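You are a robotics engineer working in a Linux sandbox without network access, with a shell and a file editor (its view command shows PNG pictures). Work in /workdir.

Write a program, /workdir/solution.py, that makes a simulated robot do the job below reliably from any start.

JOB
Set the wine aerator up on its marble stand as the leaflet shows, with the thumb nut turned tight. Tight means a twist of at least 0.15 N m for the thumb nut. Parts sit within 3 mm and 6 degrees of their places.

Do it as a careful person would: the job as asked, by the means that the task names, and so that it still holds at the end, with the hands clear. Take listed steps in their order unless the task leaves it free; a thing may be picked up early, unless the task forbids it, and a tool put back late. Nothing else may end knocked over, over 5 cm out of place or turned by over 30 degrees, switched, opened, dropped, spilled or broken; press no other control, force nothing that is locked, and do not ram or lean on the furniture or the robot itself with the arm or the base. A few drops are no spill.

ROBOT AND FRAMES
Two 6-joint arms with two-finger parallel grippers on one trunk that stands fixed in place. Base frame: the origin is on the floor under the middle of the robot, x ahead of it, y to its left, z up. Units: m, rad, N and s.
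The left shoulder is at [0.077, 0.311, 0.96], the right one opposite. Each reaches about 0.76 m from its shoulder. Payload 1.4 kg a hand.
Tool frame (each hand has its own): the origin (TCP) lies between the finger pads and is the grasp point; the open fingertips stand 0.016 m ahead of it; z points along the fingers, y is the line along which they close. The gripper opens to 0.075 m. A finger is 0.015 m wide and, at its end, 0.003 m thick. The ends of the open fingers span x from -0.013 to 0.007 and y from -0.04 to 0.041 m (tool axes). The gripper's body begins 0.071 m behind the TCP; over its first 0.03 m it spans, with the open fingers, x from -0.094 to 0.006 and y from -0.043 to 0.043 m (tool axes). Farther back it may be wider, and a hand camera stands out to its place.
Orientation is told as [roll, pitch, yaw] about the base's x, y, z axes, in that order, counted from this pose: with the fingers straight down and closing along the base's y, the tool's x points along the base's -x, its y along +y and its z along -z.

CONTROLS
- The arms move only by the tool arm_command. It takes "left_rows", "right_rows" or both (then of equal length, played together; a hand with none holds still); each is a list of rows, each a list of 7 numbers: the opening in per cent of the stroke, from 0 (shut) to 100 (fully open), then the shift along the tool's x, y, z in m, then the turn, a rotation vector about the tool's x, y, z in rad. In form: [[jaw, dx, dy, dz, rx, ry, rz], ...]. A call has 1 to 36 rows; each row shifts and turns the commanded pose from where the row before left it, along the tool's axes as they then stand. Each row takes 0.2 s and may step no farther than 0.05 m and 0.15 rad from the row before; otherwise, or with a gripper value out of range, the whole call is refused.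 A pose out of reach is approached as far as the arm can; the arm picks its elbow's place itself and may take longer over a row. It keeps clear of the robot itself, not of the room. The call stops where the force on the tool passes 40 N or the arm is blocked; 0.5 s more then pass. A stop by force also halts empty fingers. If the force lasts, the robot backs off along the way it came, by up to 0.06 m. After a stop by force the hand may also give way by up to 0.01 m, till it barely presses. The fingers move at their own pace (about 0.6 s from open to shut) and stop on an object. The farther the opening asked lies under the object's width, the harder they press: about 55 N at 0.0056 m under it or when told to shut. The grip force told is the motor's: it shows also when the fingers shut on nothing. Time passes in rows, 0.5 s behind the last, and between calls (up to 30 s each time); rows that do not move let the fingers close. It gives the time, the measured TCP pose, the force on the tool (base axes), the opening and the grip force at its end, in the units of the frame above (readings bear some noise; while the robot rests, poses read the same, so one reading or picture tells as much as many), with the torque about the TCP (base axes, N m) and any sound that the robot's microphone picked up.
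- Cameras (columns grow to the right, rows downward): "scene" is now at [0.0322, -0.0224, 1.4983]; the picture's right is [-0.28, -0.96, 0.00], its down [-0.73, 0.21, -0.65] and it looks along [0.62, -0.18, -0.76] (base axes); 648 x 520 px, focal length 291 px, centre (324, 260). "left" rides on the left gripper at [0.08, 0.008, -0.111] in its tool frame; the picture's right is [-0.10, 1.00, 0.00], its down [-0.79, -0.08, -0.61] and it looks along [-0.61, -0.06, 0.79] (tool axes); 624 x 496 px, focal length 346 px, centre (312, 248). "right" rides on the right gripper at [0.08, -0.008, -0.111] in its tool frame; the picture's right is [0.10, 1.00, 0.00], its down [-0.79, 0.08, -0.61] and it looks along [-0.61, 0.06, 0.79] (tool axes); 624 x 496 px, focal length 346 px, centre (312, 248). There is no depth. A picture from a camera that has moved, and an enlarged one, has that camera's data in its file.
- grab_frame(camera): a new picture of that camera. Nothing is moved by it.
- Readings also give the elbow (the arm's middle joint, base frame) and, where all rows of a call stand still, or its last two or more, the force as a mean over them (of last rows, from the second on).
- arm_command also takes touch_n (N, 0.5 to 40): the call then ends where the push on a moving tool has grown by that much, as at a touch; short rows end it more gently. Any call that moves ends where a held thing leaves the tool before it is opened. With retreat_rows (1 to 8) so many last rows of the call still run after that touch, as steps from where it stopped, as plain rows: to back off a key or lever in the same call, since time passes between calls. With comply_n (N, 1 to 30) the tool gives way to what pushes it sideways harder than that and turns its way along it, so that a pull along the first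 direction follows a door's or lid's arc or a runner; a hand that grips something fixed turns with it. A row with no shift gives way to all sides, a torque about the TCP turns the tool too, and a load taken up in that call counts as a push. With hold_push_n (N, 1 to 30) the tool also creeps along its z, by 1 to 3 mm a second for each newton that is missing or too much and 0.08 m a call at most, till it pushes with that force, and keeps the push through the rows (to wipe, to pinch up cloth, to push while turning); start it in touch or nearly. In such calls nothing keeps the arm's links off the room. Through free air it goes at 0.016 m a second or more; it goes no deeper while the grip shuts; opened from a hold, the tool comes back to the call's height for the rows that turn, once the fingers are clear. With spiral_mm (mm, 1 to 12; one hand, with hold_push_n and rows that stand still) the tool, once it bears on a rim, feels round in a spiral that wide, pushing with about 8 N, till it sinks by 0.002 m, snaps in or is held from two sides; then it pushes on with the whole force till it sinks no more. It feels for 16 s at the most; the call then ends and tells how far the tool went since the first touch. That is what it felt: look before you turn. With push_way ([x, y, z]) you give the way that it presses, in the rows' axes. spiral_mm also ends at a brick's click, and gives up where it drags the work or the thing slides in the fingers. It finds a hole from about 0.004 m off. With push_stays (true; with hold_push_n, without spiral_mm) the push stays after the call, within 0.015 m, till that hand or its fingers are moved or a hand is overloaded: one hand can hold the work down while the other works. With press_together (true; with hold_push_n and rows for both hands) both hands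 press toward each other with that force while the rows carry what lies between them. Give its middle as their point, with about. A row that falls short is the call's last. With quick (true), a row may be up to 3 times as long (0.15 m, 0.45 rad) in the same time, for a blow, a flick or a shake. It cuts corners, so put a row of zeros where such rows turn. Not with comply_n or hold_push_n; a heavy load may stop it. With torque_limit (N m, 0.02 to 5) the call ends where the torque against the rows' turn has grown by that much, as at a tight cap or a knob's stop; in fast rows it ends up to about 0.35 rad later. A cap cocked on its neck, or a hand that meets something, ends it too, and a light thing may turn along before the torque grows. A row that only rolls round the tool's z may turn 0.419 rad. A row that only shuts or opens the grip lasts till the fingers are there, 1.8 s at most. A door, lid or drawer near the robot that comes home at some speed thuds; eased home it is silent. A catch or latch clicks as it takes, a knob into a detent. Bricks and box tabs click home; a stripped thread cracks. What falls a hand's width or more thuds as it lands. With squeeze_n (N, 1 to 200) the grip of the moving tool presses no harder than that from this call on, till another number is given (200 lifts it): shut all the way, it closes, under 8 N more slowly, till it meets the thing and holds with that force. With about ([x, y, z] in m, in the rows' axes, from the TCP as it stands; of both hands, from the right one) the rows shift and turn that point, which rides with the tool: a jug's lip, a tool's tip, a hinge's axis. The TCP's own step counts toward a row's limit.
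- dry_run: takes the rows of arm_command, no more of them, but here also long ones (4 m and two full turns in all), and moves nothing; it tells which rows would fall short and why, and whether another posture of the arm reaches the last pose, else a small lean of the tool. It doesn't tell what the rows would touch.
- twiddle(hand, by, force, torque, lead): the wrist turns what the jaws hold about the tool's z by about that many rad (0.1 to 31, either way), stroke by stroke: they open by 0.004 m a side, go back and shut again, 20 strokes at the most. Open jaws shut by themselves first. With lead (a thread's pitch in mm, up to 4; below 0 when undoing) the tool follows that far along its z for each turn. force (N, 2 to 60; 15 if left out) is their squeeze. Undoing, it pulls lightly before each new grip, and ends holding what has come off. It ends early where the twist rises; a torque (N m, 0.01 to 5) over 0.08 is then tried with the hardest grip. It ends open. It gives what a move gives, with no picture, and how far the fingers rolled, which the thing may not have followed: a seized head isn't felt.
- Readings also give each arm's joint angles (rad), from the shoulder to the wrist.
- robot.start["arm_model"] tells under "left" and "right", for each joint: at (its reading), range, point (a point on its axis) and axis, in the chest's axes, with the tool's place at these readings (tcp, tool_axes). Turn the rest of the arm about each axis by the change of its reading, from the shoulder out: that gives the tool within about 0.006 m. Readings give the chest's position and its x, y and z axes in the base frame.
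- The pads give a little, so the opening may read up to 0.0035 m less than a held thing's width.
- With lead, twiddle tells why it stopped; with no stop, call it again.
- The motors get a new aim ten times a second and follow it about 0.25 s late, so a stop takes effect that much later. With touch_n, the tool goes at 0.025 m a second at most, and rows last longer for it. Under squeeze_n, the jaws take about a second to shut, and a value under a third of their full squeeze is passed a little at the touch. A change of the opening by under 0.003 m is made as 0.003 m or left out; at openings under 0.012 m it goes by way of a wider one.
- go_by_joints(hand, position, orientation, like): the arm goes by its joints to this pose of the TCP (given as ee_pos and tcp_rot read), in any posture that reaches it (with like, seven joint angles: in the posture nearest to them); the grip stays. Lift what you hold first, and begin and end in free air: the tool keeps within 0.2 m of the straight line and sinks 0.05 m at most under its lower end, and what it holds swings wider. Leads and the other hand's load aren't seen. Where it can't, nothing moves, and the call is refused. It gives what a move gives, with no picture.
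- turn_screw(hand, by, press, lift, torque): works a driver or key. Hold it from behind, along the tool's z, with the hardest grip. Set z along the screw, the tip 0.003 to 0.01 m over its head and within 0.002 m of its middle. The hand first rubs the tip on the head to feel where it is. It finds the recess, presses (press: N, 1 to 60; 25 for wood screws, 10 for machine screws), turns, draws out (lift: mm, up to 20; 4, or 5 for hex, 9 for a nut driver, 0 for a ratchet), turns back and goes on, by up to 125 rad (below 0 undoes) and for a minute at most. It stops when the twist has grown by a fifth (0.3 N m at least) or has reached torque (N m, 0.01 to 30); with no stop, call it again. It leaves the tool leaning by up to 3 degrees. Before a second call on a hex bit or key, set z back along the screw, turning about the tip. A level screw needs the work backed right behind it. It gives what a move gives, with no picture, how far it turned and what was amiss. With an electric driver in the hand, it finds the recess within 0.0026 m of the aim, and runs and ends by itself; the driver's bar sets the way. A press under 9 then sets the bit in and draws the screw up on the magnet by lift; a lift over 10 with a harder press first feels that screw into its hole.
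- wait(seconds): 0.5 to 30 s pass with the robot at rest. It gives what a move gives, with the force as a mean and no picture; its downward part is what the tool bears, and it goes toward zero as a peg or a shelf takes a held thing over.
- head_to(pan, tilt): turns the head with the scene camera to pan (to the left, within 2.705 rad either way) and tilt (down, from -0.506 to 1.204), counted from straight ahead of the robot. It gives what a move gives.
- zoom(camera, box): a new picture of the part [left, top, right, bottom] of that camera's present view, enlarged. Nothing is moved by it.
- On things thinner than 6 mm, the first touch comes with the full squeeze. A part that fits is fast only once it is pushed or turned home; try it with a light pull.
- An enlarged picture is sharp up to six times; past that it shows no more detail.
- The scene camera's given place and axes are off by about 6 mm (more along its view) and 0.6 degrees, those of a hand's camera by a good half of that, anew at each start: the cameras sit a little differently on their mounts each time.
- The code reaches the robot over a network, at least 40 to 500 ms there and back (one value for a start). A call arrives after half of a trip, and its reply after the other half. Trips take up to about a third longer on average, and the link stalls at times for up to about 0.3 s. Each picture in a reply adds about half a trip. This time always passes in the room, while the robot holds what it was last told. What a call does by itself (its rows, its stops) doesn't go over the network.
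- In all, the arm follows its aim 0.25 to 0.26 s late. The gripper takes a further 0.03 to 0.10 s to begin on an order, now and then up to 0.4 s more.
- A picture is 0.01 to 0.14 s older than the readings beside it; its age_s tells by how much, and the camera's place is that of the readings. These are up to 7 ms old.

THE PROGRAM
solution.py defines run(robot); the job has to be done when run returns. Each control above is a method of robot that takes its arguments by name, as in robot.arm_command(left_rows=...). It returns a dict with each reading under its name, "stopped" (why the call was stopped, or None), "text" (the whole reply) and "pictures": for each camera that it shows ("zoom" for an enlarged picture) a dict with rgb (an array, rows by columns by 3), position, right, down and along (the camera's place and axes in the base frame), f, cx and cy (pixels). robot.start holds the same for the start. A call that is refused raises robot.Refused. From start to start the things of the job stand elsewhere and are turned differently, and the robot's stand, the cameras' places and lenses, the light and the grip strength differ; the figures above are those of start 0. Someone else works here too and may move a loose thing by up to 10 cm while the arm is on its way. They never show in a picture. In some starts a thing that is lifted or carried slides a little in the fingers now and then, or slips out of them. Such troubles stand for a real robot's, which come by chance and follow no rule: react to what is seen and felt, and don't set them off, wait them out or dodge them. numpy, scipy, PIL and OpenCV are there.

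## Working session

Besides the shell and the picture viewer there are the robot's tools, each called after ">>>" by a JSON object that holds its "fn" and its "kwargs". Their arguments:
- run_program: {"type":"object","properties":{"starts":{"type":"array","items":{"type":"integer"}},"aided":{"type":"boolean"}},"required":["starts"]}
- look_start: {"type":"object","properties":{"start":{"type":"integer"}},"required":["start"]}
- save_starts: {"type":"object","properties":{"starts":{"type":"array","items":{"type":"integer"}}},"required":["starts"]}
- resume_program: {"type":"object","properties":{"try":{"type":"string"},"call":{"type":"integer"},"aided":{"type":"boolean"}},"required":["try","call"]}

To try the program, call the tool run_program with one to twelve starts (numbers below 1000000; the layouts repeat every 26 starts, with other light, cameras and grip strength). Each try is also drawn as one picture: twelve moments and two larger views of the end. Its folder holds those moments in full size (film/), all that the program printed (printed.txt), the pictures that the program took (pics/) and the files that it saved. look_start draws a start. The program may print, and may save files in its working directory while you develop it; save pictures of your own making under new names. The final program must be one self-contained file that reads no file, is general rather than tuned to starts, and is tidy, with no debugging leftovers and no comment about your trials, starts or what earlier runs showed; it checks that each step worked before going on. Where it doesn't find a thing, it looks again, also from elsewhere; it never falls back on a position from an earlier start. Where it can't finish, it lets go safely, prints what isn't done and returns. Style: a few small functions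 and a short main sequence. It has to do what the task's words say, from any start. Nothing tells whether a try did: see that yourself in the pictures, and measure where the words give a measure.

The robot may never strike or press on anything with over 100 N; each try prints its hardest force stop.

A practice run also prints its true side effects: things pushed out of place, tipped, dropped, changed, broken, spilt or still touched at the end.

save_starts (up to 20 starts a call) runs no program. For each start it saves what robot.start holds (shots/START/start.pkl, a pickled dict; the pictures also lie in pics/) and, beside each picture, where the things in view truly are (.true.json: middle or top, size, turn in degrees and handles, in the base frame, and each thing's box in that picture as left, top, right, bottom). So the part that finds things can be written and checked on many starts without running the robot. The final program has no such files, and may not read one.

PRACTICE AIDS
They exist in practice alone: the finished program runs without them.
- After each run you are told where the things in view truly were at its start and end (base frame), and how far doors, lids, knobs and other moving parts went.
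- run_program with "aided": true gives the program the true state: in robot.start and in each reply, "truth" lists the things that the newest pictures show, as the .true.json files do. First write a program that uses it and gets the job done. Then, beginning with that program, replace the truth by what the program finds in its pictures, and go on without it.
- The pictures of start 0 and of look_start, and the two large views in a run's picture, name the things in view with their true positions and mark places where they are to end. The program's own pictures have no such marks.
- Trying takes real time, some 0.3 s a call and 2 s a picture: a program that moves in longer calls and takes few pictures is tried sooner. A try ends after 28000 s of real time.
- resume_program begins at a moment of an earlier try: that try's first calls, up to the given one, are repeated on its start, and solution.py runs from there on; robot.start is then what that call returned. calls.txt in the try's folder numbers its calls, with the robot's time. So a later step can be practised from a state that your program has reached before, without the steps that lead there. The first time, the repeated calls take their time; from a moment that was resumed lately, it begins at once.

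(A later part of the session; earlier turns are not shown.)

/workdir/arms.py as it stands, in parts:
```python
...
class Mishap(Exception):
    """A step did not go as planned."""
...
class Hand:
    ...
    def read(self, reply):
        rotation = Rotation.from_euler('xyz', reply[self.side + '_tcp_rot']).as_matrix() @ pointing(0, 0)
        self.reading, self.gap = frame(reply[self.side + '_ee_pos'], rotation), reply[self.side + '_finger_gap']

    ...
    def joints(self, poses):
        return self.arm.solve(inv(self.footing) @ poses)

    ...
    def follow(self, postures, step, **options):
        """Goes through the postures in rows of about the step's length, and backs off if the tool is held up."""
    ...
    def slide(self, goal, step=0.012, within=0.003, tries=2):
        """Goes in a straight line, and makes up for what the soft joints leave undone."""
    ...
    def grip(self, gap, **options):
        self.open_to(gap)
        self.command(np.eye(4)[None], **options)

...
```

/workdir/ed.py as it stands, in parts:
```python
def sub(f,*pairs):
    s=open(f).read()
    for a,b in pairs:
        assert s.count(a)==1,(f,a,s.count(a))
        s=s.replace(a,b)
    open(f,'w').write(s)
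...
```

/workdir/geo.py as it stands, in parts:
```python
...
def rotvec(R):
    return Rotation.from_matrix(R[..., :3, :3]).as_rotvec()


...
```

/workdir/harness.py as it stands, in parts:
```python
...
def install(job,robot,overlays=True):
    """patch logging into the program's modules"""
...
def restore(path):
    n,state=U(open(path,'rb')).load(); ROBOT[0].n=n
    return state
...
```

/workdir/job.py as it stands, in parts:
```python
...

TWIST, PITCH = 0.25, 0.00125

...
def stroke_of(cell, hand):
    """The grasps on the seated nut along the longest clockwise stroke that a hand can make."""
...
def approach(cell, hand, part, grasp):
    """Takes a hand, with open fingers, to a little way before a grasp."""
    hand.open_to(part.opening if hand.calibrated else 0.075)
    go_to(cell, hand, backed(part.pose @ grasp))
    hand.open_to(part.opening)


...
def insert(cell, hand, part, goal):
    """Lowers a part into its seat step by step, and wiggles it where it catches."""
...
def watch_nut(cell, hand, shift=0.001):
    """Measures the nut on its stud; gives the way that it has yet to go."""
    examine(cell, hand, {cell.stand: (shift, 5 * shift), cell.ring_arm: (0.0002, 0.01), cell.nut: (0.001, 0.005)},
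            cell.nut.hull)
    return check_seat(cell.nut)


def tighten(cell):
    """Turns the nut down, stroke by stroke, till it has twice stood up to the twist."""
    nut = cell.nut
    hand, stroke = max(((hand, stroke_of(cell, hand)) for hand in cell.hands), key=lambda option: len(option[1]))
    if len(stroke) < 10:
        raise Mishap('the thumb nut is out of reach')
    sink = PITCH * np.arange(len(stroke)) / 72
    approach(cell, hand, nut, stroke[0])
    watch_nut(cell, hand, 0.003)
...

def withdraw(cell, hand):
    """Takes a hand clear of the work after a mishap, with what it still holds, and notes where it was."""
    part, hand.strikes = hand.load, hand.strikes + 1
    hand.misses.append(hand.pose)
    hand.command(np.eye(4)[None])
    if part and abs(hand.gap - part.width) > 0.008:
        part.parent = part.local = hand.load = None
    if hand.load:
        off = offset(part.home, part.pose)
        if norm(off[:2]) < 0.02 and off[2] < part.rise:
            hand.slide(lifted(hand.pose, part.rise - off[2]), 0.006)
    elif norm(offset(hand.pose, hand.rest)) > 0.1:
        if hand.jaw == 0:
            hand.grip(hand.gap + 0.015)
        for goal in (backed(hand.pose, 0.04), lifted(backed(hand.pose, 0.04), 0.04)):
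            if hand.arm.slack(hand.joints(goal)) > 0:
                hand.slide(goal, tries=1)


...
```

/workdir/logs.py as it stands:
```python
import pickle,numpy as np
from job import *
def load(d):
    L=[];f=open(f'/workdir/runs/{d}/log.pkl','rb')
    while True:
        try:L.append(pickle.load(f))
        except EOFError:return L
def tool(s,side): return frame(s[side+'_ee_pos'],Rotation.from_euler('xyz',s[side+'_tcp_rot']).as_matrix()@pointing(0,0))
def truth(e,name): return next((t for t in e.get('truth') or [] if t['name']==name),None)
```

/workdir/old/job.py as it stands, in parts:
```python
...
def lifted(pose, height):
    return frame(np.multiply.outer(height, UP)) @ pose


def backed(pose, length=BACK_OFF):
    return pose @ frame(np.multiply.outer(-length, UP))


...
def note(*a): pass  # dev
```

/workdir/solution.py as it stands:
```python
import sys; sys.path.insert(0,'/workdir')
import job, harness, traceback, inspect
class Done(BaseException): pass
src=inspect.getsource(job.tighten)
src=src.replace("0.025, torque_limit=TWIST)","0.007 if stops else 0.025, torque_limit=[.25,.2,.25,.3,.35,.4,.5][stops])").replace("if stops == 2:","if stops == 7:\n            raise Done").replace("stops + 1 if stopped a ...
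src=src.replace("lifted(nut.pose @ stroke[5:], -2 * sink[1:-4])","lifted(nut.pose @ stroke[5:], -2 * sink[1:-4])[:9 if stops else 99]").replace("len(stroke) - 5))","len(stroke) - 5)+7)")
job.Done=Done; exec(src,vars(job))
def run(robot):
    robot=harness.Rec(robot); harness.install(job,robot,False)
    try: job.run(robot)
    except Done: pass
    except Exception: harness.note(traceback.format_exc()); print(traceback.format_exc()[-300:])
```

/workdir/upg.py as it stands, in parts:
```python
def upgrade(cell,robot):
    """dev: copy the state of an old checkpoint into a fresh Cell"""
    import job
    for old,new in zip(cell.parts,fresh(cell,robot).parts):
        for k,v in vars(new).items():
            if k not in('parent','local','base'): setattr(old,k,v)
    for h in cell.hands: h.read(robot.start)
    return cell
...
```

```bash
cd /workdir && cat seeing.py parts.py; cat tr.sh; ./tr.sh 024_start57 118 145 m
```

```text
from arms import *


class Head:
    """The scene camera; the first fits settle how it sits on its mount."""

    ZOOM, side = 6, 'scene'

    def __init__(self, robot):
        self.robot, self.mount, self.unsure = robot, np.eye(4), 1

    def aim(self, pan, tilt):
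        self.robot.head_to(pan=pan, tilt=tilt)
        self.lens = self.robot.grab_frame(camera='scene')['pictures']['scene']
        self.pose = camera_pose(self.lens)

    def sway(self):
        return Play(self.pose[:3, 3], 0.006 * self.unsure, 0.01 * self.unsure)

    def learn(self, play):
        self.mount = inv(self.pose) @ play.motion() @ self.pose @ self.mount


def shoot(eye, points=None, margin=0.):
    """A view from a camera, enlarged round the points if there are any."""
    if points is None:
        picture = eye.robot.grab_frame(camera=eye.side)['pictures'][eye.side]
    else:
        lens = View(eye.lens, eye.pose @ eye.mount)
        u = lens.project((points[:, None] + margin * np.r_[np.eye(3), -np.eye(3)]).reshape(-1, 3)).clip(0, lens.size)
        half = lens.size / 2 * max((np.ptp(u, axis=0) / lens.size).max(), 1 / eye.ZOOM)
        middle = np.clip((u.min(0) + u.max(0)) / 2, half, lens.size - half)
        picture = eye.robot.zoom(camera=eye.side, box=np.r_[middle - half, middle + half].tolist())['pictures']['zoom']
    if isinstance(eye, Hand):
        eye.reading = camera_pose(picture) @ inv(eye.told_mount)
    return View(picture, eye.pose @ eye.mount)


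class Look:
    """A picture, and the poses of the camera and of the things that fit it best; a covered part is left as it is."""

    STILL = (0.0005, 0.005)

    def __init__(self, cell, eye, view, doubts):
        self.eye, self.view, self.sway = eye, view, eye.sway()
        self.covered = [part for part in cell.parts if part in doubts and not part.parent
                        and Outline(view, part, cell.seen, 100, False).bare < 0.2]
        self.doubts = {thing: doubt for thing, doubt in doubts.items() if thing not in self.covered}
        view.plays, self.bodies, plays = [self.sway], {}, {eye: [self.sway]}
        for thing in cell.seen:
            plays[thing] = [*plays.get(thing.parent, []), thing.play(*self.doubts.get(thing, self.STILL))]
            self.bodies[thing] = Body(thing.shape, thing.pose, *plays[thing])
        self.grippers = {hand: [Body(piece.shape, piece.pose, *plays.get(hand, [])) for piece in hand.gripper]
                         for hand in cell.hands}
        self.scene = [*self.bodies.values(), *sum(self.grippers.values(), [])]

    def family(self, thing):
        """The bodies of a thing and of all that rides on it."""
        return [body for body in self.bodies.values() if self.bodies[thing].plays[-1] in body.plays]

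    def seek(self):
        """Searches for the camera's own pose by all that it sees, then for each thing that is in doubt."""
        if self.sway.scale.any():
            search([self.view], list(self.bodies.values()), self.sway, self.scene)
        for thing, body in self.bodies.items():
            if thing in self.doubts:
                search([self.view], self.family(thing), body.plays[-1], self.scene)

    def fit(self, *more):
        """Fits everything together; gives the things in doubt that the picture does not show."""
        self.found = refine([self.view], [*self.bodies.values(), *more], self.scene)
        missed = [thing for thing in self.doubts
                  if share([o for o in self.found if o.body in self.family(thing)]) < (0.5 if thing.ROCKS else 0.4)]
        return missed + self.covered * int(share(self.found) < 0.5)

    def accept(self):
        self.eye.learn(self.sway)
        for thing, body in self.bodies.items():
            if thing in self.doubts:
                thing.put(body.pose, thing.parent)
        return self


def examine(cell, eye, doubts, points=None):
    """Measures things, each with its expected shift and turn, and looks more widely if one is not there."""
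    points = np.concatenate([thing.hull for thing in doubts]) if points is None else points
    for scale in (1, 3):
        wider = {thing: np.multiply(doubt, scale) for thing, doubt in doubts.items()}
        look = Look(cell, eye, shoot(eye, points, 0.004 + 10 * max(shift for shift, _ in wider.values())), wider)
        look.seek()
        if not (missed := look.fit()):
            return look.accept()
    raise Mishap(f'the {missed[0].name} is not where it was')


def likelihood(pose):
    """Things mostly stand upright."""
    return 1 - min(0.12, 0.4 * norm(pose[:2, 2]))


def sightings(view, shape, attitudes, spot, half):
    """Scores and poses at which a shape, slid about a spot in each attitude, fits the picture best."""
    step = np.clip(shape.span * 0.03, 0.002, 0.006)
    slides = np.mgrid[-half[0]:half[0]:step, -half[1]:half[1]:step, :1].reshape(3, -1).T @ spot[:3, :3].T
    shifts = (slides @ view.pose[:3, :3]).astype(np.float32)
    tolerance, found = 1.2 * step * view.f / norm((inv(view.pose) @ spot)[:3, 3]), []
    for attitude in attitudes:
        o = Outline(view, Body(shape, spot @ attitude), (), 50, False)
        points = carry(inv(view.pose), o.points).astype(np.float32) + shifts[:, None]
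        score = o.score(view.centre.astype(np.float32) + view.f * points[..., :2] / points[..., 2:], tolerance)
        for _ in range(3):
            k = score.argmax()
            found.append((score[k] / (o.weight.sum() + 1e-6) * likelihood(attitude), view, frame(slides[k]) @ spot @ attitude))
            score[norm(slides - slides[k], axis=1) < 0.025] = 0
    return found


def best_fit(thing, found, others, count=7):
    """Fits the most promising sightings; gives the best share of edges, less if mostly hidden, and its pose."""
    tried, best = [], (0, None)
    for _, view, pose in sorted(found, key=lambda item: -item[0]):
        if any(norm(offset(pose, old) * np.repeat([100, 4], 3)) < 1 for old in tried):
            continue
        tried.append(pose)
        play = Play(carry(pose, thing.shape.middle), (.003, .003, .002 * thing.ROCKS), (.15 * thing.ROCKS, .15 * thing.ROCKS, .06))
        body = Body(thing.shape, pose, play)
        search([view], [body], play, others, 1000)
        if outline := refine([view], [body], others):
            seen = share(outline) * min(1, outline[0].bare / 0.35) * likelihood(body.pose)
            best = max(best, (seen, body.pose), key=lambda item: item[0])
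        if len(tried) == count or best[0] > 0.85:
            break
    return best


def study(cell, hand, part):
    """Finds how a part lies that may lean far or have slid in the fingers, by fitting it from many sides."""
    view, play, found = shoot(hand, part.hull, 0.02), part.play(0.004, 0.35), []
    for play.x in (np.zeros(6), *RNG.normal(size=(40, 6))):
        found.append((0, view, part.spun(play.motion() @ part.pose)))
    seen, pose = best_fit(part, found, [*(thing for thing in cell.seen if thing is not part), *hand.gripper], 20)
    note('study', part.name, seen, pose)  # dev
    if seen < 0.55:
        raise Mishap(f'the {part.name} is not where it was')
    part.put(pose, part.parent)
from geo import *

BOARD = Shape(sweep([(0, -9), (0, 0)], half=(250, 100), sides=4))
HOLDER = Shape(sweep([(23, 0), (23, 63), (19, 63), (19, 3)]))
STAND = Shape(sweep([(20, 0), (20, 18.5), (18.5, 20)], half=(60, 32), sides=32),
              sweep([(16, 20), (9, 28), (9, 182), (13, 187), (13, 190)], BRASS, -50),
              sweep([(6, 190), (6, 206.9), (4, 209.6)], BRASS, -50, sides=4),
              sweep([(3.85, 209.6), (3.85, 220), (2.85, 221)], ANY, -50, sides=32),
              sweep([(33.5, 20), (33.5, 25), (30.75, 25), (29.25, 23.5), (29.25, 20), (33.5, 20)], BRASS, 25))
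CUP = Shape(sweep([(27, 0), (28.5, 2), (28.5, 18), (25.5, 18), (25.5, 10), (24.5, 7.4), (22.5, 5.2), (20, 4)], STEEL))
RING_ARM = Shape(sweep([(13, 0), (13, 20), (6.25, 20), (6.25, 0), (13, 0)], BRASS, sides=4),
                 sweep([(8, 0), (8, 8)], BRASS, 30.5, (9.5, 0), 4),
                 sweep([(28, 0), (28, 8), (19.7, 8), (18.2, 6.5), (18.2, 0), (28, 0)], BRASS, 75))
NUT = Shape(sweep([(9, 0), (9, 4), (14, 4), (14, 16), (11, 18)], BRASS))
AERATOR = Shape(sweep([(5.2, 0), (5.2, 18), (17.5, 45), (17.5, 60), (26, 60), (26, 100), (23, 100), (23, 65)]),
                sweep([(26, 62), (26.3, 62), (26.3, 88), (26, 88), (26, 62)], RED))
SIEVE = Shape(sweep([(20.2, 0), (22.2, 2), (22.2, 14), (26.5, 14), (26.5, 24), (19, 24), (19, 3)], STEEL))

# Sections of a finger: z, least x, and the inner and outer y from its pad, in mm.
FINGER = np.array([(-63, -92, 3, 25), (-55, -78, 3.4, 25), (-37, -52, 2.4, 18), (-19, -35.7, 1.3, 10.3),
                   (-3, -21.3, .3, 5.9), (12, -7.8, 0, 3.4), (15, -4.4, 0, 2.7)]) / 1000
FINGER_EDGE = 0.0062


def finger_grid(side):
    z, back, inner, outer = FINGER.T
    front = np.full_like(z, FINGER_EDGE)
    corners = [(front, inner), (front, outer), (back, outer), (back, inner)]
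    return np.array([np.c_[x, side * y, z] for x, y in corners[::side]]), ANY, np.zeros((0, 6))


FINGERS = {side: Shape(finger_grid(side)) for side in (1, -1)}
PALM = Shape(sweep([(45, -100), (45, -60)], ANY, -44, (6, 40), 4))
FINGER_POINTS = np.array([(x, y, z) for z, back, *ys in FINGER for y in ys
                          for x in np.linspace(back, FINGER_EDGE, 2 + int(-back / 0.02))])
# Balls round the gripper's body, the wrist and the camera: x, y, z and radius.
BALLS = np.array([(x, y, -83, 26) for x in (-82, -57, -31, -6) for y in (-31, -10, 10, 31)]
                 + [(-44, y, -115, 45) for y in (-15, 15)] + [(-44, 0, -166, 55)]
                 + [(25, 0, -120, 20), (55, 0, -120, 20), (87, 0, -120, 24)]) / 1000
#!/bin/bash
# tr.sh run_start from to [m]: compact trace between two call numbers (m = with moves)
f=$(ls -d /workdir/runs/$1)/trace.txt
awk -v a=$2 -v b=$3 '{n=substr($1,2)+0; if(n>=a&&n<=b) print}' $f | { if [ "$4" = m ]; then cat; else grep -v "      move"; fi; } | grep -v "CHECKPOINT\| real " | sed 's/ sway \[0. 0. 0.\]mm \[0. 0. 0.\]deg//; s/  */ /g; s/\[ /[/g; s/ \]/]/g; s/ [0-9]*s\]/]/' | cut -c1-170
[118] move left 15 d [-193.6 -341.3 -26.1]mm [-16.5 -34.8 -21.6]deg F [0.5 1.1 1.5] T [0.02 0.16 -0.08] gap 0.0499 
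[119] fit left x3.0 stand0.82 arm0.78 nut0.89 sway [0.1 0.4 -0.3]mm [0.1 0.2 -0.]deg 
[119] seat thumb nut [0.1 -0.1 7.]mm [-0. -0.1 0.]deg
[120] move left 4 d [-0.9 -2. 40.3]mm [-0.5 -0.7 -0.5]deg F [5.1 -7.8 3.2] T [0.02 0.02 -0.02] gap 0.0499 
[121] fit left x3.0 stand0.88 arm0.89 nut0.88 sway [-0.4 -1.4 -0.6]mm [-0.1 0.1 -0.1]deg 
[121] seat thumb nut [0.1 -0.1 7.2]mm [-0.1 -0.1 0.]deg
[121] stroke left 25 p[3.1 -5.2 19.4] yaw-59.4 tilt126.0
[122] move left 3 d [-3. 2.9 13.5]mm [0.3 0.3 0.1]deg F [0.4 -1.6 -0.9] T [0.04 -0.01 0.04] gap 0.0499 
[123] move left 2 d [-0.9 -0.7 0.8]mm [8.4 -0.1 5.9]deg F [6. -7.7 2.] T [0.04 0. 0.08] gap 0.0499 
[124] move left 2 d [1.4 1.2 0.2]mm [8.3 0.7 6.2]deg F [5.3 -6.7 2.4] T [0.05 0.04 0.05] gap 0.0499 
[125] move left 1 d [0. 0. 0.]mm [0. 0. 0.]deg F [-4.7 3.3 -0.8] T [-0.06 -0.03 0.] gap 0.0269 
[126] TRUE thumb nut [0.508, 0.045, 0.996] -> [0.51, 0.048, 1.0] yaw 135 tilt 1
[126] move left 18 d [-1.2 8.6 -5.2]mm [80.4 1.9 58.7]deg F [-10.9 0.3 -5.4] T [0.06 -0.06 0.04] gap 0.0269 
[127] TRUE thumb nut [0.51, 0.048, 1.0] -> [0.489, 0.113, 0.779] yaw 159 tilt 9
[127] move left 1 d [0. 0. 0.]mm [0. 0. 0.]deg F [-6.6 -0.1 -2.9] T [0.1 -0.04 0.07] gap 0.0401 
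[128] fit left x3.0 stand0.62 arm0.87 nut0.19 sway [0.5 0. 2.6]mm [-0.4 -1. -0.1]deg MISSED
[129] fit left x2.3 stand0.63 arm0.86 nut0.26 sway [0.6 -0.1 2.7]mm [-0.2 -0.6 -0.]deg MISSED
[129] MISHAP the thumb nut is not where it was
[130] move left 1 d [0. 0. 0.]mm [0. 0. 0.]deg F [-6.5 0.7 -2.7] T [0.08 -0.02 0.04] gap 0.0401 
[131] move left 4 d [-0.5 -0.9 -39.8]mm [-0.1 -0.1 -0.]deg F [-10.9 -0.9 -4.2] T [0.05 0.01 0.06] gap 0.0401 
[132] move right 1 d [0. 0. 0.]mm [0. 0. 0.]deg F [0.4 -0.2 0.6] T [0.06 -0.01 0.03] gap 0.0746 
[132] way 0 [0.0248 0.1464] 1
[133] move left 16 d [314.6 -9.9 -158.9]mm [-51.5 24.7 -89.4]deg F [1.5 0.8 3.4] T [0.01 0.05 0.04] gap 0.0401 
[134] fit scene x6.0 stand0.86 
[135] fit scene x6.0 holder0.89 
[136] fit scene x6.0 nut0.20 MISSED
[137] fit scene x6.0 nut0.37 MISSED
[138] fit scene x6.0 aerator0.89 
[139] fit scene x6.0 sieve0.92 
[143] found thumb nut 0.7006 p[492.6 103.2 769.8] yaw-90.6 tilt1.2
[143] vs truth: stand [4. -9. 1.] cup[0 -1 0] arm[0 0 0] nut[1 0 0] aerator[0 1 0] sieve[-1 -1 -1]
[143] plan thumb nut left 0.9432 (1,9) False
[143] way 0.01051 [0.144 0.0405] 1
[144] move left 14 d [-195.7 -17.4 287.5]mm [41.3 -21.8 76.5]deg F [-2.3 0.2 1.7] T [0.09 0.07 0.05] gap 0.0499 
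[145] fit left x1.7 nut0.91 sway [2.4 -1. 2.8]mm [-0.5 -0.7 0.2]deg 
```

```bash
cd /workdir && cat harness.py | head -120; cat nut3.py; cat strokes.py; ls runs | sed 's/_.*//' | uniq -c | tail -9
```

```text
"""dev only: logging robot wrapper"""
import sys,pickle,time,os,numpy as np
try:
    import threadpoolctl; threadpoolctl.threadpool_limits(1)
except Exception: pass
np.set_printoptions(precision=4,suppress=True,linewidth=170)
MINE=('marble aerator stand','drip cup','ring arm','wine aerator','sediment sieve','thumb nut')
class Rec:
    def __init__(s,robot):
        s.r=robot; s.start=robot.start; s.Refused=robot.Refused; s.n=0; s.last=dict(robot.start); s.truth={}; s.t0=time.time()
        s._add('start',{},robot.start)
    def _add(s,n,k,r):
        e={a:b for a,b in r.items() if a!='pictures'}
        e['pictures']={a:{x:y for x,y in p.items() if x!='rgb'} for a,p in r.get('pictures',{}).items()}
        e['call']=n;e['args']=k;e['n']=s.n;e['tag']=''
        s.last.update({a:b for a,b in r.items() if a!='pictures'})
        for t in r.get('truth') or []:
            o=s.truth.get(t['name'])
            if o and t['name'] in MINE and s.n and np.linalg.norm(np.subtract(o['centre'],t['centre']))>0.0035: note('  TRUE',t['name'],o['centre'],'->',t['centre'],'yaw',t['yaw'],'tilt',t['tilt'])
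            s.truth[t['name']]=t
        e['state']={a:b for a,b in s.last.items() if a not in('text','arm_model','pictures','truth')}
        with open('log.pkl','ab') as f: pickle.dump(e,f)
    def __getattr__(s,n):
        if n.startswith('__'): raise AttributeError(n)
        def f(**k):
            r=getattr(s.r,n)(**k); s.n+=1; s._add(n,k,r)
            return r
        return f
    def __reduce__(s): return (type(None),())

import cv2, traceback
LOG=[None]; ROBOT=[None]
def fmt(a):
    if isinstance(a,np.ndarray):
        if a.shape==(4,4): return f"p{(a[:3,3]*1000).round(1)} yaw{np.degrees(np.arctan2(a[1,0],a[0,0])):.1f} tilt{np.degrees(np.arccos(np.clip(a[2,2],-1,1))):.1f}"
        if a.shape==(6,): return f"{(a[:3]*1000).round(1)}mm {np.degrees(a[3:]).round(1)}deg"
    if isinstance(a,(float,np.floating)): return f"{a:.4g}"
    if isinstance(a,tuple): return '('+','.join(fmt(x) for x in a)+')'
    return str(a)
def note(*a):
    r=ROBOT[0]
    with open('trace.txt','a') as f: f.write((f"[{r.n} {r.last.get('time_s',0):.0f}s] " if isinstance(r,Rec) else '')+' '.join(fmt(x) for x in a)+'\n')
def install(job,robot,overlays=True):
    """patch logging into the program's modules"""
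    import seeing,viz,arms,cell
    ROBOT[0]=robot; job.note=cell.note=seeing.note=arms.note=note; os.makedirs('ov',exist_ok=True)
    def checkpoint(c):
        truth_error(c); save(f'{robot.n}',c); note('   real',round(time.time()-robot.t0),'cpu',round(time.process_time()))
    job.checkpoint=checkpoint
    if hasattr(seeing.Look,'_fit'): return
    seeing.Look._fit=seeing.Look.fit
    init=seeing.Look.__init__
    def snap(s,c,eye,view,doubts):
        with open(f'ov/{getattr(ROBOT[0],"n",0):04d}.pkl','wb') as f:
            Small(f).dump((c,eye,doubts,view.f,view.centre,view.guess,cv2.imencode('.jpg',view.rgb,[1,97])[1].tobytes()))
        init(s,c,eye,view,doubts)
    seeing.Look.__init__=snap
    def fit(s,*more):
        r=s._fit(*more); n=getattr(ROBOT[0],'n',0)
        txt=' '.join(f"{t.name.split()[-1]}{seeing.share([o for o in s.found if o.body in s.family(t)]):.2f}" for t in s.doubts)+(f' COVERED{seeing.share(s.found):.2f}' if s.covered else '')
        note('    fit',s.eye.side,f'x{s.view.f/s.eye.lens["f"]:.1f}',txt,'sway',s.sway.scale@s.sway.x,'MISSED' if r else '')
        if overlays:
            cv2.imwrite(f'ov/{n:04d}.jpg',viz.overlay(s.view,list(s.bodies.values()),s.scene,text=f'{n} '+txt)[:,:,::-1])
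        return r
    seeing.Look.fit=fit
    arms.Hand._command=arms.Hand.command
    def command(s,moves,**k):
        why=s._command(moves,**k); L=ROBOT[0].last
        note('      move',s.side,len(moves),'d',np.r_[moves[:,:3,3].sum(0),arms.rotvec(moves).sum(0)],'F',np.array(L[s.side+'_force']),'T',np.array(L[s.side+'_torque']),'gap',s.gap,why or '')
        return why
    arms.Hand.command=command
class P(pickle.Pickler):
    def persistent_id(s,o):
        import parts
        if isinstance(o,Rec): return 'robot'
        if isinstance(o,parts.Shape):
            for k,v in vars(parts).items():
                if v is o: return k
class Small(P):
    def persistent_id(s,o):
        if isinstance(o,np.ndarray) and o.size>600: return 'robot'
        return P.persistent_id(s,o)
def load_look(path):
    import geo
    c,eye,doubts,f,centre,guess,jpg=U(open(path,'rb')).load()
    return c,eye,geo.View(dict(rgb=cv2.imdecode(np.frombuffer(jpg,np.uint8),1),f=f,cx=centre[0]+.5,cy=centre[1]+.5),guess),doubts
class U(pickle.Unpickler):
    def persistent_load(s,k):
        import parts
        return ROBOT[0] if k=='robot' else getattr(parts,k)
def save(name,*state):
    with open(f'ck_{name}.pkl','wb') as f: P(f).dump((ROBOT[0].n,state))
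    note('CHECKPOINT',name,'call',ROBOT[0].n)
def restore(path):
    n,state=U(open(path,'rb')).load(); ROBOT[0].n=n
    return state
def truth_error(cell):
    import json
    N={'stand':'marble aerator stand','sieve':'sediment sieve','aerator':'wine aerator'}
    T=ROBOT[0].truth; out=[]
    if N['stand'] not in T: return
    d0=cell.stand.middle-T[N['stand']]['centre']
    for p in cell.parts:
        t=T.get(N.get(p.name,p.name))
        if t and p.local is not None: out.append(f"{p.name.split()[-1]}{((p.middle-t['centre']-d0)*1000).round().astype(int)}")
    note('vs truth: stand',(d0*1000).round(),*out)
"""dev: the nut's true total turn after each of the last strokes"""
import sys,glob,os
from logs import *
for d in sorted(sum([glob.glob(f'runs/{r}_start*') for r in sys.argv[1:]],[])):
    L=load(os.path.basename(d)); T={}; Y={}
    for e in L:
        for t in e.get('truth') or []: T[t['name']]=t
        if 'thumb nut' in T and 'marble aerator stand' in T: Y[e['n']]=(T['thumb nut']['yaw'],T['marble aerator stand']['yaw'])
    strokes=[e['n'] for e in L if 'torque_limit' in e['args']]
    if len(strokes)<10: continue
    rel=lambda n:(Y[n][0]-Y[n][1])
    turned=np.cumsum([-((rel(n)-rel(n-1)+180)%360-180) for n in range(strokes[0]-3,L[-1]['n']+1)]); at=lambda n:int(turned[n-strokes[0]+3])-2160
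    first=next(n for n in strokes if L[n]['stopped']); out=[]
    for n in strokes:
        if n>=first:
            e=L[n]; s='left' if 'left_rows' in e['args'] else 'right'
            out.append(f"{e['args']['torque_limit']}:{'r'+e['stopped'].split()[3] if e['stopped'] else 'nostop'} {at(n+1)}° T{e[s+'_torque'][2]:.2f}")
    print(d[5:],' | '.join(out),'| end',int(turned[-1])-2160,'stand',Y[strokes[0]][1],Y[first-1][1],Y[L[-1]['n']][1],*{l for e in L for l in (e.get('text') or '').splitlines() if 'heard' in l or 'leant' in l})
from logs import *
import sys,glob
np.set_printoptions(precision=1,suppress=True)
for d in sorted(glob.glob(f'/workdir/runs/{sys.argv[1]}_start*')):
    d=d.split('/')[-1];L=load(d);E=[];B=[];S=[];n=0
    for k,e in enumerate(L):
        if e['call']=='arm_command' and 'torque_limit' in e['args'] and not e['stopped']:
            side='left' if 'left_rows' in e['args'] else 'right'
            def err(k):
                T=tool(L[k-1]['state'],side)
                for r in L[k]['args'][side+'_rows']: T=T@frame(r[1:4],turn(r[4:]))
                return offset(T,tool(L[k]['state'],side))*np.repeat([1000,57.3],3)
            E.append(err(k)); n=len(e['args'][side+'_rows'])
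            j=next((j for j in range(k+2,len(L)) if L[j]['call']=='arm_command'),None)
            if j: B.append(err(j))
            a,b=truth(L[k-1],'marble aerator stand'),truth(L[k+1],'marble aerator stand')
            if a and b: S.append(norm(np.subtract(a['centre'],b['centre']))*1000)
    if E: print(d[4:],side,n,len(E),'fwd',np.mean(E,0),'sd',np.std(E,0)[:3],'back',np.mean(B,0)[:3],'stand',np.round(S).astype(int).sum())
      4 016
      1 017
     12 018
      1 019
     12 020
      1 021
      8 022
      4 023
      4 024
```

```bash
cd /workdir && cat logs.py; cat > nut4.py <<'EOF'
"""dev: the nut's true height (mm over the stand's centre ref) and offset through the first strokes"""
import sys,glob,os
from logs import *
for d in sorted(sum([glob.glob(f'runs/{r}_start*') for r in sys.argv[1:]],[])):
    if not os.path.exists(d+'/log.pkl'): continue
    L=load(os.path.basename(d)); T={}; Z={}
    for e in L:
        for t in e.get('truth') or []: T[t['name']]=t
        if 'thumb nut' in T and 'ring arm' in T: Z[e['n']]=np.array(T['thumb nut']['centre'])*1000,T['thumb nut']['tilt']
    strokes=[e['n'] for e in L if 'torque_limit' in e['args']]
    if len(strokes)<3: continue
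    z=lambda n:int(round(Z[n][0][2]-988))
    print(d[5:],' | '.join(f"{z(n-2)},{z(n-1)},{z(n)},{z(n+1)},{z(n+2)}"+('!' if Z[n][1]>2 else '') for n in strokes[:6]),len(strokes))
EOF
python nut4.py 018 020 022 024
```

```text
import pickle,numpy as np
from job import *
def load(d):
    L=[];f=open(f'/workdir/runs/{d}/log.pkl','rb')
    while True:
        try:L.append(pickle.load(f))
        except EOFError:return L
def tool(s,side): return frame(s[side+'_ee_pos'],Rotation.from_euler('xyz',s[side+'_tcp_rot']).as_matrix()@pointing(0,0))
def truth(e,name): return next((t for t in e.get('truth') or [] if t['name']==name),None)
018_start10 7,8,7,7,7 | 7,7,7,7,7 | 7,7,6,6,6 | 6,6,6,6,6 | 6,6,5,5,5 | 5,5,5,5,5 18
018_start12 7,7,7,7,7 | 7,7,7,7,7 | 7,7,6,6,6 | 6,6,6,6,6 | 6,6,5,5,5 | 5,5,5,5,5 20
018_start2 7,7,7,7,7 | 7,7,7,7,7 | 7,7,6,6,6 | 6,6,6,6,6 | 6,6,5,5,5 | 5,5,5,5,5 19
018_start26 7,8,7,7,7 | 7,7,7,7,7 | 7,7,6,6,6 | 6,6,6,6,6 | 6,6,5,5,5 | 5,5,5,5,5 20
018_start27 7,7,7,7,7 | 7,7,7,7,7 | 7,7,6,6,6 | 6,6,6,6,6 | 6,6,5,5,5 | 5,5,5,5,5 18
018_start3 7,7,7,7,7 | 7,7,7,7,7 | 7,7,6,6,6 | 6,6,6,6,6 | 6,6,5,5,5 | 5,5,5,5,5 20
018_start5 7,7,7,7,7 | 7,7,7,7,7 | 7,7,6,6,6 | 6,6,6,6,6 | 6,6,5,5,5 | 5,5,5,5,5 20
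018_start6 7,7,7,7,7 | 7,7,7,7,7 | 7,7,6,6,6 | 6,6,6,6,6 | 6,6,5,5,5 | 5,5,5,5,5 18
018_start7 7,7,7,7,7 | 7,7,7,7,7 | 7,7,6,6,6 | 6,6,6,6,6 | 6,6,6,6,6 | 6,6,5,5,5 22
018_start8 7,7,7,7,7 | 7,7,7,7,7 | 7,7,6,6,6 | 6,6,6,6,6 | 6,6,5,5,5 | 5,5,5,5,5 19
018_start9 7,7,7,7,7 | 7,7,7,7,7 | 7,7,6,6,6 | 6,6,6,6,6 | 6,6,5,5,5 | 5,5,5,5,5 19
020_start11 7,7,7,7,7 | 7,7,7,7,7 | 7,7,6,6,6 | 6,6,6,6,6 | 6,6,6,6,6 | 6,6,5,5,5 21
020_start28 7,7,7,7,7 | 7,7,7,7,7 | 7,7,6,6,6 | 6,6,6,6,6 | 6,6,6,6,6 | 6,6,5,5,5 22
020_start29 7,7,7,7,7 | 7,7,7,7,7 | 7,7,6,6,6 | 6,6,6,6,6 | 6,6,6,6,6 | 6,6,5,5,5 25
020_start30 7,7,7,7,7 | 7,7,7,7,7 | 7,7,6,6,6 | 6,6,6,6,6 | 6,6,6,6,6 | 6,6,5,5,5 25
020_start31 7,7,7,7,7 | 7,7,7,7,7 | 7,7,6,6,6 | 6,6,6,6,6 | 6,6,6,6,6 | 6,6,5,5,5 23
020_start32 7,7,7,7,7 | 7,7,7,7,7 | 7,7,6,6,6 | 6,6,6,6,6 | 6,6,6,6,6 | 6,6,5,5,5 21
020_start33 7,7,7,7,7 | 7,7,7,7,7 | 7,7,7,7,7 | 7,7,6,6,6 | 6,6,6,6,6 | 6,6,6,6,6 29
020_start34 7,7,7,7,7 | 7,7,7,7,7 | 7,7,6,6,6 | 6,6,6,6,6 | 6,6,6,6,6 | 6,6,5,5,5 22
020_start35 7,7,7,7,7 | 7,7,7,7,7 | 7,7,6,6,6 | 6,6,6,6,6 | 6,6,6,6,6 | 6,6,5,5,5 23
020_start36 7,7,7,7,7 | 7,7,7,7,7 | 7,7,6,6,6 | 6,6,6,6,6 | 6,6,6,6,6 | 6,6,5,5,5 21
020_start38 7,8,7,7,7 | 7,7,7,7,7 | 7,7,6,6,6 | 6,6,6,6,6 | 6,6,6,6,6 | 6,6,5,5,5 23
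022_start11 7,7,7,7,7 | 7,7,7,7,7 | 7,7,6,6,6 | 6,6,6,6,6 | 6,6,6,6,6 | 6,6,5,5,5 21
022_start29 7,7,7,7,7 | 7,7,7,7,7 | 7,7,6,6,6 | 6,6,6,6,6 | 6,6,6,6,6 | 6,6,5,5,5 25
022_start31 7,7,7,7,7 | 7,7,7,7,7 | 7,7,6,6,6 | 6,6,6,6,6 | 6,6,6,6,6 | 6,6,5,5,5 23
022_start37 7,7,7,7,7 | 7,7,7,7,7 | 7,7,6,6,6 | 6,6,6,6,6 | 6,6,6,6,6 | 6,6,5,5,5 21
022_start38 7,7,7,7,7 | 7,7,7,7,7 | 7,7,6,6,6 | 6,6,6,6,6 | 6,6,6,6,6 | 6,6,5,5,5 23
022_start52 7,7,7,7,7 | 7,7,7,7,7 | 7,7,6,6,6 | 6,6,6,6,6 | 6,6,6,6,6 | 6,6,5,5,5 23
022_start54 7,7,7,7,7 | 7,7,7,7,7 | 7,7,6,6,6 | 6,6,6,6,6 | 6,6,6,6,6 | 6,6,5,5,5 22
022_start63 7,7,7,7,7 | 7,7,7,7,7 | 7,7,6,6,6 | 6,6,6,6,6 | 6,6,6,6,6 | 6,6,5,5,5 21
024_start55 7,7,7,7,7 | 7,7,7,7,7 | 7,7,6,6,6 | 6,6,6,6,6 | 6,6,6,6,6 | 6,6,5,5,5 28
024_start57 7,8,12,-209,-210 | 7,7,7,7,7 | 7,7,7,7,7 | 7,7,7,6,6 | 6,6,6,6,6 | 6,6,6,6,6 29
024_start59 7,7,7,7,7 | 7,7,7,7,7 | 7,7,7,7,7 | 7,7,6,6,6 | 6,6,6,6,6 | 6,6,6,6,6 34
024_start61 7,9,10,7,7 | 7,7,7,7,7 | 7,7,7,7,7 | 7,7,6,6,6 | 6,6,6,6,6 | 6,6,6,6,6 29
```

```bash
cd /workdir && cat ed.py && python - <<'EOF'
s=open('job.py').read()
a=s.index('def tighten(cell):'); b=s.index('def withdraw(cell, hand):')
new='''def turn_nut(cell, hand, stroke, step, twist):
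    """Turns the nut along a stroke, pressing it down till its thread holds; tells whether it stood up to the twist."""
    for run_up in stroke[2], stroke[4]:
        hand.follow(hand.joints(cell.nut.pose @ run_up[None]), 0.025)
    hand.grip(0, squeeze_n=200)
    sink = PITCH * np.arange(1, len(stroke) - 4) / 36 + (0 if cell.threaded else 0.003)
    stopped = hand.follow(hand.joints(lifted(cell.nut.pose @ stroke[5:], -sink)), step, torque_limit=twist)
    hand.grip(cell.nut.width + 0.012)
    return 'torque' in (stopped or '')


def tighten(cell):
    """Runs the nut down in quick strokes, and then turns it slowly till it has twice stood up to the full twist."""
    nut = cell.nut
    hand, stroke = max(((hand, stroke_of(cell, hand)) for hand in cell.hands), key=lambda option: len(option[1]))
    if len(stroke) < 10:
        raise Mishap('the thumb nut is out of reach')
    approach(cell, hand, nut, stroke[0])
    watch_nut(cell, hand, 0.003)
    hand.slide(backed(nut.pose @ stroke[0], 0.015))
    first, stops = watch_nut(cell, hand), 0
    note('stroke', hand.side, len(stroke), stroke[0])  # dev
    hand.slide(nut.pose @ stroke[0], 0.006)
    for _ in range(900 // (len(stroke) - 5)):
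        firm = turn_nut(cell, hand, stroke[:14], 0.007, TWIST) if stops else turn_nut(cell, hand, stroke, 0.025, 0.25)
        height = watch_nut(cell, hand)
        cell.threaded |= height < min(first, nut.thread) - 0.0015
        stops = stops + 1 if firm and height < 0.001 else 0
        if stops == 3:
            cell.tight, cell.ring_arm.local = True, cell.ring_arm.place
            return hand.slide(backed(hand.pose), tries=1)
        reached = np.argmin(norm(rotvec(inv(hand.pose) @ nut.pose @ stroke), axis=1))
        if why := hand.follow(hand.joints(nut.pose @ stroke[reached::-1]), 0.033):
            raise Mishap(why)
        watch_nut(cell, hand)
    raise Mishap('the thumb nut does not get tight')


'''
s=s[:a]+new+s[b:]
s=s.replace('TWIST, PITCH = 0.25, 0.00125','TWIST, PITCH = 0.32, 0.00125')
open('job.py','w').write(s)
EOF
cat stub.py; cat upg.py; ./tr.sh 024_start61 150 165 m | head -5; grep -n "stroke" runs/024_start61/trace.txt; ls runs/024_start57 runs/024_start61
```

```text
def sub(f,*pairs):
    s=open(f).read()
    for a,b in pairs:
        assert s.count(a)==1,(f,a,s.count(a))
        s=s.replace(a,b)
    open(f,'w').write(s)
def cut(f,a,b,new):
    s=open(f).read(); i=s.index(a); j=s.index(b,i) if b else len(s)
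    open(f,'w').write(s[:i]+new+s[j:])
import sys; sys.path.insert(0,'/workdir')
import job, harness, traceback
def run(robot):
    robot=harness.Rec(robot); harness.install(job,robot)
    try: job.run(robot)
    except Exception: harness.note(traceback.format_exc()); print(traceback.format_exc()[-300:])
def upgrade(cell,robot):
    """dev: copy the state of an old checkpoint into a fresh Cell"""
    import job
    for old,new in zip(cell.parts,fresh(cell,robot).parts):
        for k,v in vars(new).items():
            if k not in('parent','local','base'): setattr(old,k,v)
    for h in cell.hands: h.read(robot.start)
    return cell
def fresh(cell,robot):
    import job,pickle
    class R: start=pickle.load(open('/workdir/shots/0/start.pkl','rb'))
    return job.Cell(R)
[150] move left 1 d [1.9 0.7 0.8]mm [0.1 0.3 -0.1]deg F [4.6 -2.2 2.4] T [0.08 0.09 -0.01] gap 0.027 
[151] fit left x3.0 stand0.74 nut0.89 sway [-0.1 0.2 -0.4]mm [-0. 0.1 -0.]deg 
[151] left [0.8 0.2 -13.6]mm [-0.2 0. -0.]deg
[152] TRUE thumb nut [0.504, 0.086, 1.002] -> [0.504, 0.086, 0.996] yaw 114 tilt 1
[152] move left 2 d [4.5 0.5 4.8]mm [0.1 -0. -0.1]deg F [2.6 -2.5 1.7] T [0.05 0.07 0.03] gap 0.027 
254:[166 245s] stroke left 25 p[ 3.2 -4.8 20.4] yaw-55.8 tilt133.0
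runs/024_start57:
calls.txt
ck_117.pkl
ck_13.pkl
ck_143.pkl
ck_175.pkl
ck_46.pkl
ck_86.pkl
film
film.png
log.pkl
ov
pics
printed.txt
solution.py
trace.txt

runs/024_start61:
calls.txt
ck_107.pkl
ck_13.pkl
ck_132.pkl
ck_162.pkl
ck_41.pkl
ck_74.pkl
film
film.png
log.pkl
ov
pics
printed.txt
solution.py
trace.txt
```

```bash
cd /workdir && cat > res.py <<'EOF'
"""dev: solution.py for resuming; reads resume.json {try, call, steps}"""
import sys,json; sys.path.insert(0,'/workdir')
import job, harness, traceback, upg
def run(robot):
    cfg=json.load(open('/workdir/resume.json'))
    robot=harness.Rec(robot); harness.install(job,robot)
    try:
        cell,=harness.restore(f"/workdir/runs/{cfg['try']}/ck_{cfg['call']}.pkl")
        upg.upgrade(cell,robot)
        exec(cfg['code'],dict(vars(job),cell=cell,robot=robot,note=harness.note))
    except Exception: harness.note(traceback.format_exc()); print(traceback.format_exc()[-300:])
EOF
cp res.py solution.py; echo '{"try":"024_start57","call":117,"code":"attempt(cell,tighten)"}' > resume.json; sed -n 115,120p runs/024_start57/calls.txt | cut -c1-150
```

```text
115 142.9 s zoom
116 143.4 s zoom
117 144.0 s zoom
118 149.6 s arm_command
119 149.8 s zoom
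120 151.7 s arm_command
```

>>> {"fn": "resume_program", "kwargs": {"try": "024_start57", "call": 117, "aided": true}}

```text
start 57: the program ran to its end; ended at 473 s after 196 calls; force stops 0; side effects: none; picture: runs/025_start57/film.png
truly, at the start (base frame, m): marble aerator stand middle [0.508, -0.005, 0.88], turned -90.0 degrees; drip cup middle [0.399, 0.074, 0.778], turned -112.0 degrees; ring arm middle [0.518, 0.17, 0.779], turned -90.0 degrees; wine aerator middle [0.395, -0.049, 0.819], turned 67.0 degrees; sediment sieve middle [0.53, -0.181, 0.781], turned -4.0 degrees; thumb nut middle [0.558, 0.261, 0.771], turned -92.0 degrees; black work board middle [0.468, 0.0, 0.796], turned -90.0 degrees; aerator leaflet middle [0.678, -0.01, 0.893], turned -90.0 degrees
truly, at the end (base frame, m): marble aerator stand middle [0.51, -0.006, 0.88], turned -91.0 degrees; drip cup middle [0.509, -0.03, 0.798], turned -37.0 degrees; ring arm middle [0.51, 0.0, 0.969], turned -91.0 degrees; wine aerator middle [0.396, -0.049, 0.819], turned 67.0 degrees; sediment sieve middle [0.531, -0.182, 0.781], turned -4.0 degrees; thumb nut middle [0.511, 0.044, 0.988], turned -140.0 degrees; black work board middle [0.469, -0.001, 0.796], turned -90.0 degrees; aerator leaflet middle [0.678, -0.01, 0.893], turned -90.0 degrees; screw cap middle [0.812, -0.027, 0.975], turned 90.0 degrees; screw cap middle [0.803, -0.027, 1.127], turned 90.0 degrees; foil capsule middle [0.834, -0.103, 1.051], turned 90.0 degrees; middle table drawer middle [0.563, 0.0, 0.639], slid to 0.0 (shut 0.0, open 0.33); foil capsule middle [0.819, -0.18, 0.978], turned 90.0 degrees; screw cap middle [0.812, -0.18, 1.126], turned 90.0 degrees; record brush middle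 [0.69, 0.3, 0.771], turned -98.0 degrees
truly, parts that move: middle table drawer slides from 0 (shut) to 330 (open) mm: 0 at the start, 0 to 0 on the way, 0 at the end; left table drawer slides from 0 (shut) to 330 (open) mm: 0 at the start, 0 to 0 on the way, 0 at the end
```

```bash
cd /workdir && python nut4.py 025; python nut3.py 025; ./tr.sh 025_start57 118 145 m | cut -c1-150
```

```text
025_start57 7,7,7,7,7 | 7,7,7,7,7 | 7,7,6,6,6 | 6,6,6,6,6 | 6,6,6,6,6 | 6,6,6,5,5 24
[118] move left 15 d [-171.3 -347.4 -30.2]mm [-14.5 -36.5 -20.4]deg F [-3.2 3.7 -1.5] T [-0.01 0.12 -0.09] gap 0.0499 
[119] fit left x3.0 stand0.83 arm0.82 nut0.89 sway [0. 0.1 -0.2]mm [0.1 0.2 -0.]deg 
[119] seat thumb nut [0.1 -0.1 7.]mm [-0. -0.1 0.]deg
[120] move left 4 d [-1.5 -0.9 40.3]mm [-0.4 -0.5 -0.4]deg F [-5.1 8.3 -3.9] T [-0.07 0.03 -0.03] gap 0.0499 
[121] fit left x3.0 stand0.86 arm0.86 nut0.86 sway [0.1 -0.3 0.3]mm [-0.1 0.1 -0.]deg 
[121] seat thumb nut [0.1 -0.1 7.2]mm [-0.1 -0.1 0.]deg
[121] stroke left 25 p[3.1 -5.2 19.4] yaw-59.4 tilt126.0
[122] move left 3 d [-0.2 1.6 14.]mm [0.1 0.2 0.1]deg F [6.3 -7.4 2.6] T [0.01 0.03 0.02] gap 0.0499 
[123] move left 2 d [-1. -0.7 0.1]mm [8.7 0.2 6.4]deg F [5.3 -6.4 2.1] T [0.01 0.02 0.07] gap 0.0499 
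[124] move left 2 d [0.7 0.7 -0.2]mm [8.1 0.4 5.9]deg F [6.2 -6.2 2.4] T [0.05 0.04 0.09] gap 0.0499 
[125] move left 1 d [0. 0. 0.]mm [0. 0. 0.]deg F [-0.8 -0.6 0.3] T [-0.06 -0.15 0.12] gap 0.0269 
[126] move left 18 d [0.8 8.7 -2.9]mm [80.7 1.9 58.4]deg F [6.4 -1.5 3.2] T [0.22 0. 0.03] gap 0.0269 
[127] move left 1 d [0. 0. 0.]mm [0. 0. 0.]deg F [7.6 -0.9 1.8] T [0.03 0.05 -0.03] gap 0.0401 
[128] fit left x3.0 stand0.94 arm0.93 nut0.93 sway [0.3 -0.3 1.]mm [-0.2 -0.4 -0.1]deg 
[128] seat thumb nut [0.1 -0.1 6.9]mm [-0. -0. 0.]deg
[129] move left 16 d [-2.9 -10.1 3.1]mm [-97.1 -3.4 -70.9]deg F [-6.6 7.7 -4.] T [-0.05 0.06 -0.07] gap 0.0401 
[130] fit left x3.0 stand0.90 arm0.90 nut0.90 sway [0.7 1.7 -0.7]mm [0.2 0.1 0.2]deg 
[130] seat thumb nut [0.1 -0.1 6.9]mm [-0.1 -0.1 0.]deg
[131] move left 2 d [3.5 1.1 0.3]mm [7.4 0.2 6.2]deg F [3.8 -4.6 1.5] T [0.01 0. 0.05] gap 0.0401 
[132] move left 2 d [-1.1 -1.9 -1.]mm [9.3 0.2 6.2]deg F [6. -6.5 2.4] T [0.05 0.07 0.05] gap 0.0401 
[133] move left 1 d [0. 0. 0.]mm [0. 0. 0.]deg F [-3. 1.5 0.8] T [-0.08 -0.18 0.07] gap 0.0266 
[134] move left 18 d [2. 7.4 -1.9]mm [81. 2.8 58.]deg F [-11.1 2.9 0.4] T [0.04 -0.31 0.11] gap 0.0264 
[135] move left 1 d [0. 0. 0.]mm [0. 0. 0.]deg F [1.8 1.2 1.3] T [0.06 0.07 0.] gap 0.0396 
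[136] fit left x3.0 stand0.92 arm0.91 nut0.90 sway [0.4 0.6 1.2]mm [-0.2 -0.2 0.]deg 
[136] seat thumb nut [0.1 -0.1 6.5]mm [0. -0. -0.]deg
[137] move left 16 d [-1. -11.7 4.3]mm [-97. -3.2 -71.2]deg F [-6.9 9.4 -3.1] T [-0.07 0.05 -0.05] gap 0.0396 
[138] fit left x3.0 stand0.88 arm0.90 nut0.86 sway [-0.7 -1. -0.6]mm [0.2 0. -0.1]deg 
[138] seat thumb nut [0.1 -0.1 6.6]mm [-0.1 -0. 0.]deg
[139] move left 2 d [-2.2 3.1 1.]mm [7.6 -0. 5.8]deg F [6.6 -6.9 2.] T [0.02 -0.02 0.07] gap 0.0396 
[140] move left 2 d [-0.3 -1.4 0.3]mm [9. 0.4 6.4]deg F [5. -5.9 1.9] T [0.01 0.03 0.08] gap 0.0396 
[141] move left 1 d [0. 0. 0.]mm [0. 0. 0.]deg F [-3.3 2.5 0.] T [-0.03 -0.19 0.14] gap 0.0266 
[142] move left 18 d [1.9 7.7 -2.3]mm [80.7 2.7 58.4]deg F [-12.7 3.1 -0.2] T [-0.01 -0.3 0.05] gap 0.0266 
[143] move left 1 d [0. 0. 0.]mm [0. 0. 0.]deg F [9.4 -0.5 3.4] T [0.11 0.03 0.02] gap 0.0396 
[144] fit left x3.0 stand0.93 arm0.93 nut0.93 sway [-0.1 0.3 0.5]mm [-0.1 -0. 0.]deg 
[144] seat thumb nut [0.1 -0. 6.2]mm [-0. -0.1 0.]deg
[145] move left 16 d [-4.2 -11.4 2.7]mm [-97.3 -4. -70.8]deg F [-5.9 8.2 -4.] T [-0.05 0.05 -0.06] gap 0.0396 Traceback (most recent call last):
  File "/workdir/nut3.py", line 13, in <module>
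    first=next(n for n in strokes if L[n]['stopped']); out=[]
  File "/workdir/nut3.py", line 13, in <genexpr>
    first=next(n for n in strokes if L[n]['stopped']); out=[]
                                     ~^^^
IndexError: list index out of range
```

```bash
cd /workdir && sed -i 's/(0 if cell.threaded else 0.003)/(0 if cell.threaded else 0.004)/' job.py && python - <<'EOF'
from ed import *
sub('nut3.py',("    strokes=[e['n'] for e in L if 'torque_limit' in e['args']]\n","    strokes=[e['n'] for e in L if 'torque_limit' in e['args']]; L0=L; L={e['n']:e for e in L0}; L[-1]=L0[-1]\n"),("*{l for e in L for","*{l for e in L0 for"))
EOF
python nut3.py 025; python t6.py 2>/dev/null | head -3; cat build.py
```

```text
025_start57 0.25:r15 12° T-0.13 | 0.32:r3 13° T-0.03 | 0.32:r3 13° T0.00 | end 13 stand -90.0 -91.0 -91.0
"""dev: concatenates the modules to the single file"""
import re,sys
DOC=open('doc.txt').read()
TITLES={'geo':None,'parts':None,'arms':'arms','seeing':'cameras','cell':'the parts and the work place','job':None}
out=[]
for m,title in TITLES.items():
    lines=[l for l in open(m+'.py').read().splitlines() if not l.endswith('# dev') and not re.match(r'from (geo|parts|arms|seeing|cell) import \*',l)]
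    text='\n'.join(lines).strip('\n')
    if title: text='# '+'-'*64+' '+title+'\n\n'+text
    out.append(text)
s=DOC+'\n'+'\n\n\n'.join(out)+'\n'
s=re.sub(r'\n{4,}','\n\n\n',s)
open(sys.argv[1] if len(sys.argv)>1 else 'solution.py','w').write(s)
print(len(s.splitlines()),'lines')
```

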